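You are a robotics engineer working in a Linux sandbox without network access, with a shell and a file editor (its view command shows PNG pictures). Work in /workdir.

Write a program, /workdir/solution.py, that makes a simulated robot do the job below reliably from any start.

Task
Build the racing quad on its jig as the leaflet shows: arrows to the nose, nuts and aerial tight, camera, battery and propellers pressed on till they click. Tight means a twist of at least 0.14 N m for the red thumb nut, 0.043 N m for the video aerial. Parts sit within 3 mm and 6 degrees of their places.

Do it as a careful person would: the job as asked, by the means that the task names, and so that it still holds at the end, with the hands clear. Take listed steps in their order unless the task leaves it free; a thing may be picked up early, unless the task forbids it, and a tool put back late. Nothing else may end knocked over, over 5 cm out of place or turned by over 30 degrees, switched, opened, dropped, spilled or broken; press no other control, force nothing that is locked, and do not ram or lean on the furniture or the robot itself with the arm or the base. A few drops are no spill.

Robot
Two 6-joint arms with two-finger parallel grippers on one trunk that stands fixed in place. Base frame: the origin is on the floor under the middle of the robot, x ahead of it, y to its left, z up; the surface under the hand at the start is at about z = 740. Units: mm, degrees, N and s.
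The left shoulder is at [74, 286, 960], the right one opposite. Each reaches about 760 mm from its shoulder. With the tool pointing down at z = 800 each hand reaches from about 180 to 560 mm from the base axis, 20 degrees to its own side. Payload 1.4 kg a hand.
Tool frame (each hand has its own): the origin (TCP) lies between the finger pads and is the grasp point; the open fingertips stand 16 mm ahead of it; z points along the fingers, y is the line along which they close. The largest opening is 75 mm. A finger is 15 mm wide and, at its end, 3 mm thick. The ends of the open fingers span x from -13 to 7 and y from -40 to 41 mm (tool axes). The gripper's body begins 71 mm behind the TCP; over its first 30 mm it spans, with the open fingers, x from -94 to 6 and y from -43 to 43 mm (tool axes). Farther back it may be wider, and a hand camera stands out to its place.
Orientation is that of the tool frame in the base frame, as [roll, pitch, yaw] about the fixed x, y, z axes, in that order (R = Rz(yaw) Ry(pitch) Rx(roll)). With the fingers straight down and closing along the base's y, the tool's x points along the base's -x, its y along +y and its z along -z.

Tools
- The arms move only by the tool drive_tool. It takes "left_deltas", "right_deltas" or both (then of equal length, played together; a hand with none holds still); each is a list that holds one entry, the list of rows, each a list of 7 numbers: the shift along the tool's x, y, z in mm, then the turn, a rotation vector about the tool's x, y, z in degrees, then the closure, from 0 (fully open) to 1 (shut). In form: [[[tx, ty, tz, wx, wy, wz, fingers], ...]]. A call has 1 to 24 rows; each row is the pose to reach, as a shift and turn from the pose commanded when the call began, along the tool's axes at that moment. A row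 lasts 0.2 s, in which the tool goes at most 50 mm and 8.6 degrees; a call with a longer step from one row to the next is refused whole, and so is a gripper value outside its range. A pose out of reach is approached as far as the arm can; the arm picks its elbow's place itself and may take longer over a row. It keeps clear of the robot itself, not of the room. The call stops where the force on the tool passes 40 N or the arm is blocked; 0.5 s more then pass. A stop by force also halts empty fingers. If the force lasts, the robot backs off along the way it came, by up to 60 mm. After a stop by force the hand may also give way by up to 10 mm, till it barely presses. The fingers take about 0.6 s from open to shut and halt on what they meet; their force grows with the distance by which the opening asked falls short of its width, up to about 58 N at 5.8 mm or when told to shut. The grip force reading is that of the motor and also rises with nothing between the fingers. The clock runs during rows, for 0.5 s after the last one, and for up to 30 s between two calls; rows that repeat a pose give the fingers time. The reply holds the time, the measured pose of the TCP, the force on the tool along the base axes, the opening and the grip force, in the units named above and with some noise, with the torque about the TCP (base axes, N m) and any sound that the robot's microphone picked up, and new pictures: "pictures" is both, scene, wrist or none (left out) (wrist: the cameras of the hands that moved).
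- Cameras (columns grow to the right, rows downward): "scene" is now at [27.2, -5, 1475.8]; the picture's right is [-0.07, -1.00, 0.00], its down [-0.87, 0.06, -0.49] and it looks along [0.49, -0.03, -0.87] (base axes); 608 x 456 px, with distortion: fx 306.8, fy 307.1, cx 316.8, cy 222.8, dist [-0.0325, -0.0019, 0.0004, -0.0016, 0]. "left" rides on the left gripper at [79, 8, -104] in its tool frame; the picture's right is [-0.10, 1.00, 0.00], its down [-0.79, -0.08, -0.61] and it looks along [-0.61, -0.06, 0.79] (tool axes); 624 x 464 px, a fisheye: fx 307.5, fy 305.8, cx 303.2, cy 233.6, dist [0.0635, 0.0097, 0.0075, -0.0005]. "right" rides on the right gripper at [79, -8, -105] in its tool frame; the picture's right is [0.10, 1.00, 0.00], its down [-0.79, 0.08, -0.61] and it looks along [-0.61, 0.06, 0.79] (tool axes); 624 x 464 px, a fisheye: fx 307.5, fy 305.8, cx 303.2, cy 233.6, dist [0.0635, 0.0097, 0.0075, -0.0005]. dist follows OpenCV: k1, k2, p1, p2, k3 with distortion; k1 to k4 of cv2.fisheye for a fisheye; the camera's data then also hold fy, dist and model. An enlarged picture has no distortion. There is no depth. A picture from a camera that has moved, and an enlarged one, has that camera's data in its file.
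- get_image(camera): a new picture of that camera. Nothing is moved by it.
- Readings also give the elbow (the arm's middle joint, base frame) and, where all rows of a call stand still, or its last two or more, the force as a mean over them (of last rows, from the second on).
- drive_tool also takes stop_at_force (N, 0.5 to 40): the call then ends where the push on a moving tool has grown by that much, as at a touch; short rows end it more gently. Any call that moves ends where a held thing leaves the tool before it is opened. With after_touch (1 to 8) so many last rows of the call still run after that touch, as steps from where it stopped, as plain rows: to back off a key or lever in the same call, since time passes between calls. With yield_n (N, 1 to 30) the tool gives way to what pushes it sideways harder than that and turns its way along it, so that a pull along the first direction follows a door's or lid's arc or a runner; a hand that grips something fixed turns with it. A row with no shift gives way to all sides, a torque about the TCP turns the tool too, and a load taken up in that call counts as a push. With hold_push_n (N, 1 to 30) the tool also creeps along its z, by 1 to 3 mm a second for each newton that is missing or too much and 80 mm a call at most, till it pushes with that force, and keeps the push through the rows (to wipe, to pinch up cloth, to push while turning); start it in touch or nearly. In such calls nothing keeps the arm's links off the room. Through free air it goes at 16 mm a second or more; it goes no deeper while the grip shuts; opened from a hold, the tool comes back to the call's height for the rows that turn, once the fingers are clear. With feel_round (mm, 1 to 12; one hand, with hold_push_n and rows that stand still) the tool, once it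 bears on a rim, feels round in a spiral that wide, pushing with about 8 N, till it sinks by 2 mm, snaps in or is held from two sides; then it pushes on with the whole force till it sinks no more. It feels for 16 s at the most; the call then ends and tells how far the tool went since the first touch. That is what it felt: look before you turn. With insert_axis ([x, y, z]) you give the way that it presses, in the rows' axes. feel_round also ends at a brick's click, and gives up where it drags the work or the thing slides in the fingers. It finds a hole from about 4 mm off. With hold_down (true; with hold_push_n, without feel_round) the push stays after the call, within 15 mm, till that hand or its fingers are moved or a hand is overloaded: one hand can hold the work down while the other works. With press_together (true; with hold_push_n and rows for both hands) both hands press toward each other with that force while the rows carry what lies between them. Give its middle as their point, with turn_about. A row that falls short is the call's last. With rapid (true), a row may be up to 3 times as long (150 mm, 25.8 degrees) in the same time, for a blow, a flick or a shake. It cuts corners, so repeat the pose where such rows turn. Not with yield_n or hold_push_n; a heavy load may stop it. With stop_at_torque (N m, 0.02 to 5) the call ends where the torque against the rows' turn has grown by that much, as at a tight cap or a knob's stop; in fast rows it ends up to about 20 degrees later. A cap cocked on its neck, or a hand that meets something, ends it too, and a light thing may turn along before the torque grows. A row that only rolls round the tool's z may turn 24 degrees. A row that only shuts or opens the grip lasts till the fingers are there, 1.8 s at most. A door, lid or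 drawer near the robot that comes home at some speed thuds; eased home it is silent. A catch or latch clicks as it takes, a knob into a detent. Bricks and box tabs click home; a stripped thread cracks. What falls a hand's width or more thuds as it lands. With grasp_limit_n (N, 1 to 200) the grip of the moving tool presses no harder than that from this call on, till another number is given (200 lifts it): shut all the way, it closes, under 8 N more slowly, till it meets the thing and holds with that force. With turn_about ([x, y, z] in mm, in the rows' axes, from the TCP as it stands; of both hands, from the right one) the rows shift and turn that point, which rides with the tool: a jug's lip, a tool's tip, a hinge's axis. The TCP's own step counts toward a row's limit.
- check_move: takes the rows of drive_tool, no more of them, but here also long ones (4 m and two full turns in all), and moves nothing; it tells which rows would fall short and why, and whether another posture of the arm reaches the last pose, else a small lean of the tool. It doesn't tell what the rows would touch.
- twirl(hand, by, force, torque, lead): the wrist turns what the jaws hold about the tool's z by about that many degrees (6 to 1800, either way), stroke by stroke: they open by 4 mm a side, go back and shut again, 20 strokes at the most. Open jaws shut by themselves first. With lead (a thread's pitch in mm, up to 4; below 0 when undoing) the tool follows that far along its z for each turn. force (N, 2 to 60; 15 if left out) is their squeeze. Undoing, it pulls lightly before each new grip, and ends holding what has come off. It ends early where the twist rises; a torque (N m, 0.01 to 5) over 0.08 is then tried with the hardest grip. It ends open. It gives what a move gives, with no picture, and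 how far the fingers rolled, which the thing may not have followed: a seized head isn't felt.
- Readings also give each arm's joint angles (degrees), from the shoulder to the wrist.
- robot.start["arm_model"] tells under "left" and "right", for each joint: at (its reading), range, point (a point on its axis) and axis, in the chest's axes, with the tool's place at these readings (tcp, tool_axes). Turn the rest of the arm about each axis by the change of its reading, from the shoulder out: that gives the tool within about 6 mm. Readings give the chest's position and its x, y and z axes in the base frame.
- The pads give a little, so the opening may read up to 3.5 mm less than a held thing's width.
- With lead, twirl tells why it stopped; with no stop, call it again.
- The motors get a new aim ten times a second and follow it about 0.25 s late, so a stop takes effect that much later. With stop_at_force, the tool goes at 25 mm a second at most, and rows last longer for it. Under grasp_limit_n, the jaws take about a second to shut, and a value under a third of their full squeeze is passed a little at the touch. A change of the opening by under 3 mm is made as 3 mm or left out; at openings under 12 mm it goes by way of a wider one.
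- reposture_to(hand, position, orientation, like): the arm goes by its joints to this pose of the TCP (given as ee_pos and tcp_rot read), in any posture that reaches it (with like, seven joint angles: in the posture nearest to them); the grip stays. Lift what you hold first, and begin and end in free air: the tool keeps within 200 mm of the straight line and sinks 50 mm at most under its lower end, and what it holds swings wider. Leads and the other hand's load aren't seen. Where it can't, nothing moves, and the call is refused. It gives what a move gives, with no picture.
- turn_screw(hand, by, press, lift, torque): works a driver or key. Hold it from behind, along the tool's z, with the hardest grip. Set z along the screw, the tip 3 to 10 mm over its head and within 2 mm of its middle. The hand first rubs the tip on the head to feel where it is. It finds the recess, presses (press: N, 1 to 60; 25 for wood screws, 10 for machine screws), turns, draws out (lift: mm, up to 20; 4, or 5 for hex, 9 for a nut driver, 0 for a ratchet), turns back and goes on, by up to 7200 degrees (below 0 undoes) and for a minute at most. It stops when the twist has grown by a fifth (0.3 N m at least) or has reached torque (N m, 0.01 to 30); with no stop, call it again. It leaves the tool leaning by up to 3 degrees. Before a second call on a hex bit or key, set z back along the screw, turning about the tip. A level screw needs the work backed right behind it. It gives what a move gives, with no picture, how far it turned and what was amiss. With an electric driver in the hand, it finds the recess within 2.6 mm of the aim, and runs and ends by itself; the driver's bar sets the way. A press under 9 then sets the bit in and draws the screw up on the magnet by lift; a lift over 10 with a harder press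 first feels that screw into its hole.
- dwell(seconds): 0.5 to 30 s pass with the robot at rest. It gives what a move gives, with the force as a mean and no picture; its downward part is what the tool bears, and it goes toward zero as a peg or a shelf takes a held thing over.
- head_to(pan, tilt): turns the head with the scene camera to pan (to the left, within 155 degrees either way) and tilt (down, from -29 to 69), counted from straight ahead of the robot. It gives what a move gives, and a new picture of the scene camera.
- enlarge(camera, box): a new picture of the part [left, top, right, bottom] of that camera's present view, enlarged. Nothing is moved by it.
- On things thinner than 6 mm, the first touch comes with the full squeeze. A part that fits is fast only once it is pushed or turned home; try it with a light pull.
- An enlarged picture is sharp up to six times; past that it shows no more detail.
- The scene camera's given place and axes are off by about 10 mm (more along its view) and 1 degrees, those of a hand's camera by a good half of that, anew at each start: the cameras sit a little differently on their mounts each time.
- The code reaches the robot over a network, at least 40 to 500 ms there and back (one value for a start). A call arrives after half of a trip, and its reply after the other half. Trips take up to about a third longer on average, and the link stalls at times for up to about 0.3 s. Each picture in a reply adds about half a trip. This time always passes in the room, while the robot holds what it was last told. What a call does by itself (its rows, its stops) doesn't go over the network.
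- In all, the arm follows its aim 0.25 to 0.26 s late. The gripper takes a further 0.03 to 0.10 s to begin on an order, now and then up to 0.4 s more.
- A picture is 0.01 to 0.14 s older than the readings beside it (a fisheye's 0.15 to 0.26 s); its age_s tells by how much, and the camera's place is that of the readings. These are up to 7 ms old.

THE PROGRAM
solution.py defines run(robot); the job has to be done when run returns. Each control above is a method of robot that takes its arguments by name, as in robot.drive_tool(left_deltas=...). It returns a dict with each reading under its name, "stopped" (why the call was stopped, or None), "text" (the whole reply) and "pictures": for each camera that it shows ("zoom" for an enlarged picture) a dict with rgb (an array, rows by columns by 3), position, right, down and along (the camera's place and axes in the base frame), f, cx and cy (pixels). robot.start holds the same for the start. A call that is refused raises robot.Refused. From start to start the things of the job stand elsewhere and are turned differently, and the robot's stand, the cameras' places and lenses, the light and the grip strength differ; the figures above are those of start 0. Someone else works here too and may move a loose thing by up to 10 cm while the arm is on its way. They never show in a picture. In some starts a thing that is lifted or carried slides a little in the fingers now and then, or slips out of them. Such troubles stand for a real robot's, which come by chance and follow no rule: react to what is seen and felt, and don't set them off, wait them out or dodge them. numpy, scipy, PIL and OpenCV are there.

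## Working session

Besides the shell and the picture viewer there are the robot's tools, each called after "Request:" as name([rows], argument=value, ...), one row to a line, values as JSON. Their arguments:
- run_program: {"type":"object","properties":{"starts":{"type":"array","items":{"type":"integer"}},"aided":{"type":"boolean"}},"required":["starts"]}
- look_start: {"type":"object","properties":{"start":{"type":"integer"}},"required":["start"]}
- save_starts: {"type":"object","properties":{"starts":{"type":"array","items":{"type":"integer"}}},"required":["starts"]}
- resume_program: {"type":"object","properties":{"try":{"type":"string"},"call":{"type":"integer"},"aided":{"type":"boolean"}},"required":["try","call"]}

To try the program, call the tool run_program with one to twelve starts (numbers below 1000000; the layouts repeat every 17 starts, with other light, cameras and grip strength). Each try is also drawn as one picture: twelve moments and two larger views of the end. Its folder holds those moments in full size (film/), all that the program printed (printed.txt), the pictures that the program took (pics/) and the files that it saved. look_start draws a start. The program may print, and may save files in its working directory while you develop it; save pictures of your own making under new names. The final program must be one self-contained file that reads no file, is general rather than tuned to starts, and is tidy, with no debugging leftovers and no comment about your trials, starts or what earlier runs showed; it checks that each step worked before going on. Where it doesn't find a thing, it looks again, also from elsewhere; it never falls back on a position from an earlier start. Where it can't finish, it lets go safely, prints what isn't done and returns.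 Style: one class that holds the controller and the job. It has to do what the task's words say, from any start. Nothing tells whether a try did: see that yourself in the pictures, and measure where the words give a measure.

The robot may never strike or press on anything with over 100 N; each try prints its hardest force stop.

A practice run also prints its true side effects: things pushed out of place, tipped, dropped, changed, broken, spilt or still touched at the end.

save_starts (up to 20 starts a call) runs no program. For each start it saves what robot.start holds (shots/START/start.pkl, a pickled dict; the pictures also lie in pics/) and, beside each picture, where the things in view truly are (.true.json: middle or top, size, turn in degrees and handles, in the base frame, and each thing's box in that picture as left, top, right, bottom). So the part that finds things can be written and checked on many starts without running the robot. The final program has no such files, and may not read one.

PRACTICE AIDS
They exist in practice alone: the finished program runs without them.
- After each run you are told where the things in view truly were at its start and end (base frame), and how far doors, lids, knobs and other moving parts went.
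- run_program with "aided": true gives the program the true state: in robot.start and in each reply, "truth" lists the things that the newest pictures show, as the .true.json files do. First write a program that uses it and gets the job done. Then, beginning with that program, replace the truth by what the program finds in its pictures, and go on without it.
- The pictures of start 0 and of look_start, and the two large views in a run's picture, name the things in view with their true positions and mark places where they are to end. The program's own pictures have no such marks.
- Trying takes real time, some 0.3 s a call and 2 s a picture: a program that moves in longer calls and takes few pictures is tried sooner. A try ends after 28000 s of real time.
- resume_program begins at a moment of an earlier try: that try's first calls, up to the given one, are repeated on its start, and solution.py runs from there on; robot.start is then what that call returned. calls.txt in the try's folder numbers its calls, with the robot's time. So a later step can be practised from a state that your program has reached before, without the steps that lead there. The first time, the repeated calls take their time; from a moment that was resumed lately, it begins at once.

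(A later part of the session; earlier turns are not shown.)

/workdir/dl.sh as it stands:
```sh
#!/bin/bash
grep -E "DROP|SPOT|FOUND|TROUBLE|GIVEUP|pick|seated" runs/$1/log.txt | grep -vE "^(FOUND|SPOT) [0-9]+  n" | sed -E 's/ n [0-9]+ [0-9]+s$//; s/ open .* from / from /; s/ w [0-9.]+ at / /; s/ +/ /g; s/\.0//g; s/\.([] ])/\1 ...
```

Request:
run_program(starts=[36,30,31,32])

```text
start 36: the program ran to its end; ended at 3849 s after 1545 calls; force stops 0; side effects: none; picture: runs/035_start36/film.png
truly, at the start (base frame, mm): bottom plate middle [313.0, -135.0, 782.0], turned -90.0 degrees; green motor arm middle [314.0, 187.0, 755.0], turned 100.0 degrees; green motor arm middle [443.0, 321.0, 755.0], turned 98.0 degrees; purple motor arm middle [374.0, 274.0, 755.0], turned 90.0 degrees; purple motor arm middle [472.0, 311.0, 755.0], turned 90.0 degrees; red speed controller board middle [350.0, -19.0, 746.0], turned -171.0 degrees; blue flight controller board middle [517.0, -94.0, 746.0], turned 144.0 degrees; yellow video transmitter board middle [297.0, 51.0, 746.0], turned 58.0 degrees; top plate middle [398.0, -134.0, 759.0], turned -90.0 degrees; spacer sleeve middle [565.0, -64.0, 767.0], turned -90.0 degrees; spacer sleeve middle [565.0, -119.0, 767.0], turned -90.0 degrees; green push-on propeller middle [473.0, 451.0, 745.0], turned -96.0 degrees; green push-on propeller middle [329.0, 355.0, 745.0], turned -157.0 degrees; purple push-on propeller middle [389.0, 485.0, 745.0], turned -103.0 degrees; purple push-on propeller middle [318.0, 512.0, 745.0], turned 52.0 degrees; red thumb nut middle [476.0, -218.0, 747.0], turned -81.0 degrees
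truly, at the end (base frame, mm): bottom plate middle [423.0, 94.0, 791.0], turned -85.0 degrees; green motor arm middle [373.0, 136.0, 767.0], turned 143.0 degrees; green motor arm middle [475.0, 52.0, 791.0], turned -41.0 degrees; purple motor arm middle [384.0, 46.0, 780.0], turned -130.0 degrees; purple motor arm middle [467.0, 147.0, 786.0], turned 51.0 degrees; red speed controller board middle [426.0, 95.0, 778.0], turned -85.0 degrees; blue flight controller board middle [423.0, 96.0, 789.0], turned -85.0 degrees; yellow video transmitter board middle [421.0, 96.0, 801.0], turned -85.0 degrees; top plate middle [418.0, 96.0, 812.0], turned -85.0 degrees; spacer sleeve middle [419.0, 147.0, 783.0], turned 5.0 degrees; spacer sleeve middle [428.0, 43.0, 789.0], turned -25.0 degrees; green push-on propeller middle [473.0, 451.0, 745.0], turned -96.0 degrees; green push-on propeller middle [329.0, 355.0, 745.0], turned -157.0 degrees; purple push-on propeller middle [389.0, 485.0, 745.0], turned -103.0 degrees; purple push-on propeller middle [318.0, 512.0, 745.0], turned 52.0 degrees; red thumb nut middle [422.0, 45.0, 818.0], turned 63.0 degrees
Looking again: the aerial has slid too far in the fingers.
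Looking again: the hand's camera did not find its bearings.
Looking again: the hand's camera did not find its bearings.
Looking again: the hand's camera did not find its bearings.
Looking again: the aerial could not be lined up.
Looking again: the aerial could not be lined up.
Looking again: the aerial could not be lined up.
Looking again: the hand's camera did not find its bearings.
Looking again: the hand's camera did not find its bearings.
Looking again: the hand's camera did not find its bearings.
Looking again: the hand's camera did not find its bearings.
Looking again: the aerial could not be lined up.
Looking again: the aerial could not be lined up.
Looking again: the aerial did not get tight.
Looking again: the fingers did not get round the aerial.
Looking again: the aerial does not lie as expected.
Looking again: the aerial does not lie as expected.
Looking again: the aerial does not lie as expected.
Looking again: the aerial does not lie as expected.
Looking again: the aerial could not be lined up.
Looking again: the aerial did not get tight.
Looking again: the fingers did not get round the aerial.
Stopped: the fingers did not get round the aerial. Not done: aerial, green propeller, purple propeller, green propeller, purple propeller, battery

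start 30: the program ran to its end; ended at 2579 s after 1153 calls; force stops 0; side effects: none; picture: runs/035_start30/film.png
truly, at the start (base frame, mm): bottom plate middle [430.0, -400.0, 778.0], turned 40.0 degrees; green motor arm middle [336.0, -26.0, 755.0], turned 31.0 degrees; green motor arm middle [450.0, 169.0, 755.0], turned 99.0 degrees; purple motor arm middle [387.0, 205.0, 755.0], turned 90.0 degrees; purple motor arm middle [488.0, 225.0, 755.0], turned 89.0 degrees; red speed controller board middle [586.0, -369.0, 746.0], turned -34.0 degrees; blue flight controller board middle [507.0, -184.0, 746.0], turned -10.0 degrees; yellow video transmitter board middle [364.0, -102.0, 746.0], turned 151.0 degrees; top plate middle [433.0, -240.0, 759.0], turned -90.0 degrees; spacer sleeve middle [600.0, -170.0, 767.0], turned -90.0 degrees; spacer sleeve middle [600.0, -225.0, 767.0], turned -90.0 degrees; green push-on propeller middle [588.0, 327.0, 745.0], turned -32.0 degrees; green push-on propeller middle [415.0, 364.0, 745.0], turned -90.0 degrees; purple push-on propeller middle [435.0, 375.0, 745.0], turned -96.0 degrees; purple push-on propeller middle [340.0, 327.0, 745.0], turned -84.0 degrees; red thumb nut middle [281.0, -384.0, 747.0], turned 68.0 degrees
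truly, at the end (base frame, mm): bottom plate middle [485.0, -1.0, 790.0], turned -90.0 degrees; green motor arm middle [530.0, -48.0, 780.0], turned -48.0 degrees; green motor arm middle [438.0, 48.0, 780.0], turned 135.0 degrees; purple motor arm middle [531.0, 47.0, 780.0], turned 46.0 degrees; purple motor arm middle [437.0, -47.0, 780.0], turned -135.0 degrees; red speed controller board middle [485.0, 0.0, 775.0], turned -90.0 degrees; blue flight controller board middle [485.0, 0.0, 787.0], turned -90.0 degrees; yellow video transmitter board middle [485.0, 0.0, 799.0], turned -90.0 degrees; top plate middle [485.0, 0.0, 812.0], turned -91.0 degrees; spacer sleeve middle [485.0, 52.0, 785.0], turned -58.0 degrees; spacer sleeve middle [484.0, -52.0, 785.0], turned -31.0 degrees; green push-on propeller middle [411.0, 75.0, 791.0], turned -39.0 degrees; green push-on propeller middle [556.0, -76.0, 791.0], turned 130.0 degrees; purple push-on propeller middle [411.0, -74.0, 791.0], turned -134.0 degrees; purple push-on propeller middle [558.0, 74.0, 791.0], turned -131.0 degrees; red thumb nut middle [485.0, 52.0, 815.0], turned -141.0 degrees
Looking again: the bottom plate is not home.
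Looking again: the green propeller did not click.
Looking again: the green propeller did not click.
Looking again: the purple propeller could not be lined up.
Looking again: the battery did not click.
The quad is built.

start 31: the program ran to its end; ended at 2052 s after 987 calls; force stops 0; side effects: none; picture: runs/035_start31/film.png
truly, at the start (base frame, mm): bottom plate middle [343.0, -454.0, 776.0], turned 135.0 degrees; green motor arm middle [293.0, -7.0, 755.0], turned 78.0 degrees; green motor arm middle [406.0, 56.0, 755.0], turned 61.0 degrees; purple motor arm middle [345.0, 99.0, 755.0], turned 100.0 degrees; purple motor arm middle [466.0, 96.0, 755.0], turned 119.0 degrees; red speed controller board middle [294.0, -226.0, 746.0], turned -103.0 degrees; blue flight controller board middle [435.0, -234.0, 746.0], turned 82.0 degrees; yellow video transmitter board middle [462.0, -454.0, 746.0], turned 77.0 degrees; top plate middle [398.0, -346.0, 759.0], turned -90.0 degrees; spacer sleeve middle [565.0, -276.0, 767.0], turned -90.0 degrees; spacer sleeve middle [565.0, -331.0, 767.0], turned -90.0 degrees; green push-on propeller middle [487.0, 246.0, 745.0], turned -95.0 degrees; green push-on propeller middle [332.0, 281.0, 745.0], turned -105.0 degrees; purple push-on propeller middle [368.0, 272.0, 745.0], turned -66.0 degrees; purple push-on propeller middle [288.0, 213.0, 745.0], turned -83.0 degrees; red thumb nut middle [520.0, -501.0, 747.0], turned 123.0 degrees
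truly, at the end (base frame, mm): bottom plate middle [450.0, -108.0, 790.0], turned -90.0 degrees; green motor arm middle [497.0, -152.0, 780.0], turned -43.0 degrees; green motor arm middle [403.0, -59.0, 780.0], turned 134.0 degrees; purple motor arm middle [497.0, -59.0, 780.0], turned 45.0 degrees; purple motor arm middle [402.0, -152.0, 780.0], turned -135.0 degrees; red speed controller board middle [449.0, -106.0, 775.0], turned -90.0 degrees; blue flight controller board middle [449.0, -106.0, 787.0], turned -90.0 degrees; yellow video transmitter board middle [449.0, -106.0, 799.0], turned -90.0 degrees; top plate middle [450.0, -105.0, 812.0], turned -90.0 degrees; spacer sleeve middle [450.0, -158.0, 785.0], turned 81.0 degrees; spacer sleeve middle [450.0, -54.0, 785.0], turned -23.0 degrees; green push-on propeller middle [525.0, -178.0, 791.0], turned -45.0 degrees; green push-on propeller middle [377.0, -31.0, 791.0], turned 136.0 degrees; purple push-on propeller middle [375.0, -179.0, 791.0], turned 45.0 degrees; purple push-on propeller middle [524.0, -32.0, 791.0], turned -135.0 degrees; red thumb nut middle [449.0, -54.0, 815.0], turned 102.0 degrees
Looking again: the nut does not lie as expected.
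Looking again: the fingers did not get round the nut.
The quad is built.

start 32: the program ran to its end; ended at 2450 s after 963 calls; force stops 0; side effects: none; picture: runs/035_start32/film.png
truly, at the start (base frame, mm): bottom plate middle [348.0, -100.0, 782.0], turned -90.0 degrees; green motor arm middle [360.0, 280.0, 755.0], turned 97.0 degrees; green motor arm middle [486.0, 367.0, 755.0], turned 93.0 degrees; purple motor arm middle [387.0, 346.0, 755.0], turned 90.0 degrees; purple motor arm middle [524.0, 332.0, 755.0], turned 83.0 degrees; red speed controller board middle [534.0, -59.0, 746.0], turned -123.0 degrees; blue flight controller board middle [462.0, -233.0, 746.0], turned 54.0 degrees; yellow video transmitter board middle [397.0, 21.0, 746.0], turned -102.0 degrees; top plate middle [433.0, -98.0, 759.0], turned -90.0 degrees; spacer sleeve middle [600.0, -28.0, 767.0], turned -90.0 degrees; spacer sleeve middle [600.0, -83.0, 767.0], turned -90.0 degrees; green push-on propeller middle [588.0, 485.0, 745.0], turned 138.0 degrees; green push-on propeller middle [414.0, 526.0, 745.0], turned -92.0 degrees; purple push-on propeller middle [457.0, 499.0, 745.0], turned -107.0 degrees; purple push-on propeller middle [378.0, 543.0, 745.0], turned -89.0 degrees; red thumb nut middle [389.0, -262.0, 747.0], turned 135.0 degrees
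truly, at the end (base frame, mm): bottom plate middle [485.0, 140.0, 790.0], turned -90.0 degrees; green motor arm middle [439.0, 188.0, 780.0], turned 134.0 degrees; green motor arm middle [533.0, 95.0, 780.0], turned -42.0 degrees; purple motor arm middle [438.0, 94.0, 780.0], turned -135.0 degrees; purple motor arm middle [531.0, 189.0, 780.0], turned 46.0 degrees; red speed controller board middle [485.0, 141.0, 775.0], turned -90.0 degrees; blue flight controller board middle [485.0, 141.0, 787.0], turned -90.0 degrees; yellow video transmitter board middle [485.0, 141.0, 799.0], turned -90.0 degrees; top plate middle [485.0, 142.0, 812.0], turned -90.0 degrees; spacer sleeve middle [485.0, 193.0, 785.0], turned -155.0 degrees; spacer sleeve middle [485.0, 89.0, 785.0], turned -50.0 degrees; green push-on propeller middle [412.0, 216.0, 791.0], turned 135.0 degrees; green push-on propeller middle [561.0, 70.0, 791.0], turned 137.0 degrees; purple push-on propeller middle [558.0, 216.0, 791.0], turned -135.0 degrees; purple push-on propeller middle [411.0, 67.0, 791.0], turned 46.0 degrees; red thumb nut middle [485.0, 89.0, 815.0], turned -130.0 degrees
Looking again: the purple arm does not lie as expected.
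Looking again: the purple arm was not grasped.
The quad is built.
```

```bash
cd /workdir; ./dl.sh 035_start36 150 | sed -n '1,200p' | awk '/pick camera/{f=1} f' | head -40; grep -n "pick aerial" runs/035_start36/log.txt | head -5
```

```text
 pick camera left cost 19.1 drag [524.4 523 749.6] [-12.2 -68.9 0 ]
FOUND 208 ca[511 458 750]t90 s0.85 m1.65
 pick camera left cost 33.8 stop [ 4 9 29] pitch 47 -43 from [523 465 750] to [293 124 740]
 pick camera left cost 14.7 stop [ 2 -0 32] pitch 0 0 from [293 123 740] to [292 2 740]
 pick camera right cost 0.7 final [ 3 -0 32] pitch 12 12 from [293 2 740] to [445 36 765]
 OK
 pick sleeve right cost 3.3 final [-5 0 43] pitch 22 22 from [ 562 -112 746] to [446 60 765]
 OK
 pick sleeve left cost 11.6 final [-7 0 42] pitch 40 40 from [561 -57 746] to [443 164 765]
 OK
 pick top plate left cost 3.9 final [-6 0 18] pitch 32 32 from [ 395 -129 754] to [444 113 807]
 OK
 pick nut left cost 6.3 final [-5 0 23] pitch 22 22 from [471 -16 740] to [444 164 809]
 OK
 pick nut right cost 8.1 final [-6 0 22] pitch 32 32 from [ 474 -212 740] to [444 60 809]
 OK
 pick aerial right cost 19.6 final [ 8 -0 67] pitch 46 46 from [ 562 -167 746] to [443 190 777]
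TROUBLE the aerial has slid too far in the fingers
FOUND 689 ae[292 15 774] s0.87 m1.58
 pick aerial left cost 0.3 final [ 4 -0 69] pitch 12 12 from [292 15 740] to [443 190 777]
TROUBLE the hand's camera did not find its bearings
FOUND 725 ae[291 20 774] s0.88 m1.58
 pick aerial left cost 0.3 final [-4 0 69] pitch 12 12 from [291 20 740] to [443 190 777]
TROUBLE the hand's camera did not find its bearings
FOUND 761 ae[291 21 774] s0.90 m1.60
 pick aerial left cost 1 final [ 5 -0 69] pitch 22 22 from [291 21 740] to [443 190 777]
TROUBLE the hand's camera did not find its bearings
FOUND 795 ae[293 21 774] s0.86 m1.57
 pick aerial left cost 1 final [-5 0 69] pitch 22 22 from [293 21 740] to [443 190 777]
TROUBLE the aerial could not be lined up
FOUND 831 ae[293 21 774] s0.88 m1.62
 pick aerial left cost 1.3 final [-3 0 68] pitch 0 0 from [293 21 740] to [443 190 777]
TROUBLE the aerial could not be lined up
FOUND 867 ae[291 17 774] s0.84 m1.56
 pick aerial left cost 1.3 final [ 3 -0 68] pitch 0 0 from [291 17 740] to [443 190 777]
TROUBLE the aerial could not be lined up
FOUND 900 ae[290 19 774] s0.89 m1.57
 pick aerial left cost 2.1 final [ 6 -0 69] pitch 32 32 from [290 19 740] to [443 190 777]
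TROUBLE the hand's camera did not find its bearings
FOUND 936 ae[293 17 774] s0.86 m1.58
922: pick aerial right cost 19.6 final w 17.8 at [ 8. -0. 67.] pitch 46 46 open 33.8 33.8 stroke 75.0 from [ 562. -167.  746.] to [443. 190. 777.]
958: pick aerial left cost 0.3 final w 17.8 at [ 4. -0. 69.] pitch 12 12 open 33.8 33.8 stroke 150.0 from [292.  15. 740.] to [443. 190. 777.]
995: pick aerial left cost 0.3 final w 17.8 at [-4.  0. 69.] pitch 12 12 open 33.8 33.8 stroke 150.0 from [291.  20. 740.] to [443. 190. 777.]
1032: pick aerial left cost 1.0 final w 17.8 at [ 5. -0. 69.] pitch 22 22 open 33.8 33.8 stroke 150.0 from [291.  21. 740.] to [443. 190. 777.]
1066: pick aerial left cost 1.0 final w 17.8 at [-5.  0. 69.] pitch 22 22 open 33.8 33.8 stroke 150.0 from [293.  21. 740.] to [443. 190. 777.]
```

View /workdir/runs/035_start36/film.png

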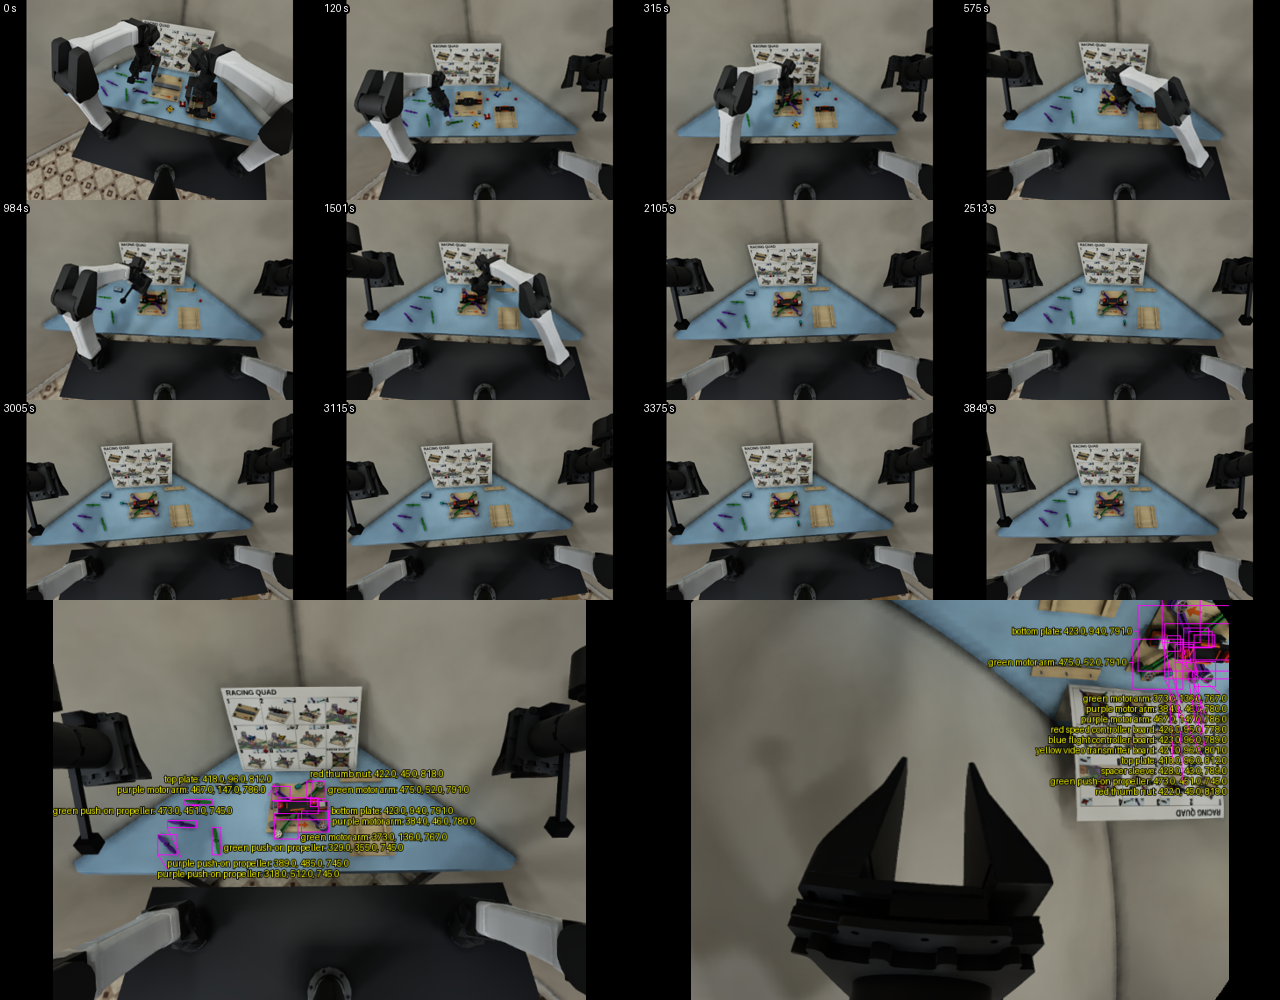

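```bash
cd /workdir; ls runs | tail -8; wc -l src/*.py; sed -n 840,965p runs/035_start36/log.txt | cut -c1-220
```

```text
034_start17
034_start18
034_start28
034_start29
035_start30
035_start31
035_start32
035_start36
    86 src/a_geometry.py
   162 src/b_solids.py
   126 src/c_parts.py
    15 src/c_robot.py
   289 src/d_vision.py
   125 src/e_arm.py
   329 src/f_finding.py
   376 src/g_planning.py
    25 src/g_steps.py
   810 src/h_builder.py
  2343 total
  602 drive r n1 grasp_lim=200.0 [448.5  65.7 840.4] F [-2. -1. -0.] o 17.6 g 58.2  
  603 drive r n12 stop_at_t=0.1 [443.5  67.9 844.7] F [ 1.  0. -0.] o 17.6 g 57.9  
   turn 0 -75 lag 0.5 Tz 0.02 o 17.6 [-0.7  0.4 -0.6] 
  604 drive r n1  [443.   68.6 844.7] F [-0. -1.  0.] o 29.5 g 0.0  
  605 drive r n8 rapid=True [448.4  65.9 868.4] F [0. 0. 0.] o 29.5 g 0.1  
  606 drive r n10  [448.1  64.9 840.7] F [-3. -2. -0.] o 29.5 g 0.1  
   miss [-1.1  0.5 -0.1] [-0.3  0.4  0.1] r525
  607 drive r n1 grasp_lim=200.0 [447.4  66.  841.6] F [-1. -1.  1.] o 18.6 g 58.7  
  608 drive r n12 stop_at_t=0.1 [443.5  68.3 845.7] F [-0. -1.  0.] o 18.6 g 57.8  
   turn 0 -74 lag 0.5 Tz 0.02 o 18.6 [-1.8  0.7  0.7] 
  609 drive r n1  [444.6  70.2 849.4] F [ 1. -1. -1.] o 29.6 g 0.1  
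  610 drive r n8 rapid=True [449.5  66.3 870.1] F [-4. -2. -1.] o 29.6 g 0.0  
  611 drive r n10  [449.8  64.3 842. ] F [-0. -0.  2.] o 29.6 g 0.1  
   miss [-0.2 -1.1  1.1] [-0.1  0.2  0. ] r525
  612 drive r n1 grasp_lim=200.0 [448.6  66.5 842.5] F [1. 1. 1.] o 18.5 g 58.3  
  613 drive r n12 stop_at_t=0.1 [443.4  68.7 846.7] F [ 0.  1. -0.] o 18.5 g 58.2  
   turn 0 -74 lag 0.6 Tz 0.02 o 18.5 [-0.6  1.2  1.6] 
  614 drive r n1  [443.6  70.2 847.7] F [-1. -0.  0.] o 29.4 g 0.0  
  615 drive r n8 rapid=True [449.   67.7 867.6] F [-0. -1. -0.] o 29.4 g 0.1  
  616 drive r n10  [449.7  65.9 840.4] F [ 0. -1.  0.] o 29.4 g 0.0  
   miss [ 0.7  0.1 -0.5] [-0.   0.2  0. ] r525
  617 drive r n1 grasp_lim=200.0 [449.1  66.5 839.9] F [-2. -2.  0.] o 17.6 g 58.2  
  618 drive r n12 stop_at_t=0.1 [443.7  68.4 844.9] F [-0. -1. -0.] o 17.6 g 57.6  
   turn 0 -75 lag 0.3 Tz 0.04 o 17.6 [-0.2  1.2 -1. ] 
  619 drive r n1  [443.5  69.4 845.4] F [-1. -1. -1.] o 29.5 g 0.0  
  620 drive r n8 rapid=True [449.   66.7 868.4] F [-1. -1.  0.] o 29.5 g 0.0  
  621 drive r n10  [449.2  65.  840.8] F [-1. -0.  1.] o 29.5 g 0.0  
   miss [-0.2 -0.2 -0.1] [ 0.   0.1 -0.1] r525
  622 drive r n1 grasp_lim=200.0 [449.4  65.7 841.5] F [-1. -0.  0.] o 18.6 g 57.9  
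  623 drive r n12 stop_at_t=0.1 [443.5  67.8 845.7] F [ 0. -1.  0.] o 18.6 g 58.1  
   turn 0 -74 lag 0.9 Tz 0.01 o 18.6 [0.1 0.4 0.6] 
  624 drive r n1  [443.3  69.7 847.7] F [-0.  0. -0.] o 29.6 g 0.1  
  625 drive r n8 rapid=True [448.9  66.7 869.9] F [-4. -2. -1.] o 29.6 g 0.1  
  626 drive r n10  [449.7  65.8 841.4] F [-0.  0. -0.] o 29.6 g 0.1  
   miss [0.7 0.1 0.5] [ 0.1  0.4 -0. ] r525
  627 drive r n1 grasp_lim=200.0 [449.1  67.  840.9] F [-1. -0.  0.] o 18.5 g 57.7  
  628 drive r n12 stop_at_t=0.1 [444.5  68.  845.3] F [-0.  0. -0.] o 18.3 g 57.9  
   turn 0 -74 lag 0.6 Tz -0.01 o 18.3 [-0.2  1.7 -0. ] 
  629 drive r n1  [444.3  68.5 846.4] F [-1. -1.  1.] o 29.2 g 0.0  
  630 drive r n8 rapid=True [448.   66.4 868.4] F [-3. -2. -1.] o 29.2 g 0.2  
  631 drive r n10  [447.5  64.8 839.5] F [1. 0. 0.] o 29.2 g 0.1  
   miss [-1.6  0.8 -1.4] [-0.1  0.2  0.1] r525
  632 drive r n1 grasp_lim=200.0 [447.5  65.9 839.5] F [-2. -2.  1.] o 17.6 g 58.3  
  633 drive r n12 stop_at_t=0.1 [443.7  68.6 844.6] F [ 2.  2. -0.] o 17.6 g 58.1  
   turn 0 -75 lag 0.4 Tz 0.05 o 17.6 [-1.7  0.5 -1.4] 
  634 drive r n1  [444.5  69.5 846.3] F [-0. -0. -1.] o 29.5 g 0.0  
  635 drive r n8 rapid=True [449.9  68.  870.2] F [-4. -3. -0.] o 29.5 g 0.0  
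  636 drive r n10  [450.9  66.7 843.6] F [-0.  0.  0.] o 29.5 g 0.0  
   miss [2.2 0.  2.6] [-0.   0.2  0. ] r525
  637 drive r n11  [449.6  64.1 840.2] F [1. 0. 1.] o 29.5 g 0.1  
   miss [-0.5 -1.1 -0.7] [-0.   0.2  0. ] r525
  638 drive r n1 grasp_lim=200.0 [448.8  65.8 839.7] F [-0. -1.  0.] o 18.6 g 58.0  
  639 drive r n12 stop_at_t=0.1 [442.5  67.6 843.9] F [-1. -1.  1.] o 18.6 g 57.9  
   turn 0 -74 lag 1.0 Tz 0.02 o 18.6 [-0.4  0.5 -1.2] 
  640 drive r n1  [441.6  68.6 844.3] F [ 0. -1.  0.] o 29.6 g 0.0  
  641 drive r n8 rapid=True [447.9  67.5 868.7] F [0. 0. 0.] o 29.6 g 0.1  
  642 drive r n10  [448.1  65.7 841.9] F [ 0. -1.  0.] o 29.6 g 0.0  
   miss [-0.6  1.   1. ] [0.1 0.2 0. ] r525
  643 drive r n1 grasp_lim=200.0 [447.4  66.7 841.2] F [ 1.  0. -0.] o 18.5 g 58.1  
  644 drive r n12 stop_at_t=0.1 [448.5  67.9 842.7] F [-2. -2. -1.] o 17.4 g 58.2 stopped in row 5 (right hand): the torque grew by the amount asked; the commanded pose is now the measured one stopped in row 5 (right han
   turn 0 -19 lag 0.0 Tz -0.03 o 17.4 [-1.8  1.3  0.3] STOP
  645 drive r n3  [446.8  68.  843.6] F [2. 2. 1.] o 17.3 g 57.9  
   turn -19 -26 lag 1.6 Tz 0.12 o 17.3  
  646 drive r n3  [446.8  67.5 843.8] F [2. 0. 1.] o 17.3 g 57.7  
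   turn -27 -33 lag 2.0 Tz 0.09 o 17.3  
  647 drive r n7 stop_at_t=0.1 [447.2  67.9 844. ] F [-1.  0. -1.] o 17.3 g 57.5 stopped in row 3 (right hand): the torque grew by the amount asked; the commanded pose is now the measured one stopped in row 3 (right hand
   turn -35 -37 lag 0.0 Tz -0.08 o 17.3  STOP
  648 drive r n3  [445.2  68.4 844.4] F [2. 1. 1.] o 17.3 g 58.0  
   turn -37 -42 lag 2.3 Tz 0.14 o 17.3  
  649 drive r n3  [445.1  68.2 845.1] F [1. 2. 2.] o 17.3 g 57.7  
   turn -45 -50 lag 2.5 Tz 0.18 o 17.3  
  650 drive r n3  [444.8  68.  844.9] F [-0. -1.  2.] o 17.4 g 58.6  
   turn -53 -58 lag 2.7 Tz 0.27 o 17.4  
  651 drive r n3  [445.   67.8 845.2] F [-0. -2.  0.] o 17.4 g 58.1  
   turn -61 -66 lag 2.8 Tz 0.18 o 17.4  
  652 drive r n3  [443.3  69.3 845.3] F [-1. -3.  0.] o 17.4 g 57.6  
   turn -69 -72 lag 3.1 Tz 0.53 o 17.4  
  653 drive r n1  [442.8  71.2 848.8] F [ 0. -1. -0.] o 35.4 g 0.1  
  654 drive r n5  [442.2  69.5 883.1] F [ 1. -1. -1.] o 35.4 g 0.2  
  655 LOOK f777 1.0s tip [ 1.5 -0.2 -0.1  0.2 -0.2 -0.3] ji29 topl72 bopl22 grar65 grar32 puar73 puar61 rebo46 blbo22 yebo39 nu65 nu55 sl62 ca55
 seated True [-0.1 -0.1  0.7  1.2 -0.3  0. ]
MOVE 18 done 14 call 655
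 pick aerial right cost 19.6 final w 17.8 at [ 8. -0. 67.] pitch 46 46 open 33.8 33.8 stroke 75.0 from [ 562. -167.  746.] to [443. 190. 777.]
  656 drive r n8  [ 556.6 -168.9  885.1] F [1. 0. 1.] o 35.4 g 0.1  
  657 drive r n10  [ 557.  -168.6  868.2] F [0. 1. 0.] o 35.4 g 0.1  
   miss [ 1.3 -0.   0.2] [-0.3 -0.2  0.3] r512
  658 LOOK f483 0.1s tip [-0.9  1.7  1.2 -0.2 -0.1  0.1] ra98 ae76
  659 drive r n15  [ 557.7 -170.   827.3] F [1. 1. 0.] o 35.4 g 0.1  
   miss [ 0.  -0.4  0.4] [-0.  -0.   0.4] r512
  660 LOOK f824 0.1s tip [-0.1  0.2  0.3 -0.  -0.  -0. ] ra83 ae72
  661 drive r n1 grasp_lim=45.0 [ 557.2 -168.3  827.5] F [-1. -0.  1.] o 16.6 g 41.3  
  662 drive r n5  [ 555.3 -167.3  867. ] F [-2. -0. -0.] o 16.6 g 41.3  
   HELD 0.72 135 [-0.2  0.4  0.3  0.4  0.1  0. ] 
  664 drive r n24  [476.5  88.8 958.2] F [-1. -2. -1.] o 16.6 g 41.1  
  665 drive r n8  [444.6 190.5 904.6] F [-3. -2. -2.] o 16.6 g 41.1  
  666 drive r n10  [443.5 191.9 879.2] F [0. 0. 0.] o 16.6 g 40.9  
   miss [-2.1  2.2  0.7] [-0.1  0.   0.4] r616
  667 LOOK f730 0.2s tip [-0.1 -0.  -0.4 -0.2  0.  -0.2] ji98 topl94 puar60 grpr68 grpr73 pupr61 pupr62 ba88 ae68 nu61 grip [ 0.  -0.   0.1 -0.1 -0.3  0.1] 
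  668 drive r n15  [447.7 195.9 871.4] F [1. 1. 3.] o 16.6 g 41.2  
  669 LOOK f822 0.2s tip [-0.   0.3  0.5 -0.  -0.  -0.1] topl98 grpr62 grpr63 pupr67 pupr62 ba83 ae62 nu42 grip [-0.  -0.  -0.  -0.   0.1  0. ] 
 at [-5.9  2.4  9.2  0.4  1.   0.8]
  670 drive r n16  [445.5 190.8 864.9] F [1. 1. 1.] o 16.6 g 41.2  
  671 LOOK f822 0.3s tip [ 0.5  0.  -0.6 -0.1 -0.  -0.1] ji36 topl87 grpr61 grpr63 pupr67 pupr65 ba83 ae60 nu61 grip [ 2.1  0.  -0.6 -0.  -5.8  0. ] SLID
 at [-5.   0.3  2.7  0.2  6.2  0.7]
  672 drive r n17  [437.4 190.1 865.1] F [-2. -2.  3.] o 16.6 g 41.2  
  673 LOOK f826 0.7s tip [-1.  -0.4  0.1 -0.2  0.1 -0.1] ji53 topl8 grar0 grpr64 grpr21 pupr63 pupr65 ba86 ae44 nu2 grip [ 0.6  0.  -0.1 -0.1 -3.6  0.1] SLID
 at [  1.5 -12.    3.5  -2.2   2.8   0.8]
TROUBLE the aerial has slid too far in the fingers
  674 drive r n7  [432.8 186.6 913.2] F [2. 2. 0.] o 16.6 g 41.2  
  675 drive r n11  [290.  27. 849.] F [ 2.  2. -1.] o 16.6 g 41.1  
  676 drive r n10  [293.3  25.6 821.1] F [ 0. -1.  3.] o 16.6 g 40.7  
   miss [-0.1 -2.8  1.6] [0.2 0.1 0.4] r389
  677 drive r n1  [291.9  25.  821.2] F [ 0. -0. -1.] o 33.7 g 0.0  
  678 drive r n5  [290.9  22.6 861.6] F [-0. -1. -1.] o 33.7 g 0.0  
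  679 drive r n16  [ 303.8 -339.9 1125.2] F [ 1. -1. -1.] o 33.7 g 0.1  
SURVEY 689 gone []
FOUND 689 ae[292  15 774] s0.87 m1.58 n 23 0s
MOVE 19 done 14 call 689
 pick aerial left cost 0.3 final w 17.8 at [ 4. -0. 69.] pitch 12 12 open 33.8 33.8 stroke 150.0 from [292.  15. 740.] to [443. 190. 777.]
  690 drive l n13  [298.5  14.6 864.7] F [-0.  1. -0.] o 35.5 g 0.1  
  691 drive l n10  [301.3  14.5 843.3] F [ 0. -0.  0.] o 35.5 g 0.0  
   miss [ 2.5 -2.8 -4.4] [-0.1 -0.2  0.6] r368
  692 LOOK f506 0.8s tip [-0.1 -0.1 -0.4 -0.  -0.   0. ] ji72 tr87 bopl14 grar37 grar4 puar7 rebo4 blbo2 yebo0 grpr34 sl33 ca11 ae80
  693 drive l n15  [297.3  15.3 808.2] F [0. 0. 0.] o 35.5 g 0.1  
   miss [-0.3 -0.4  0.1] [ 0.  -0.2  0.6] r368
  694 LOOK f869 0.3s tip [ 0.4  0.5 -0.6 -0.1 -0.1  0. ] ji80 puar2 ae73
```

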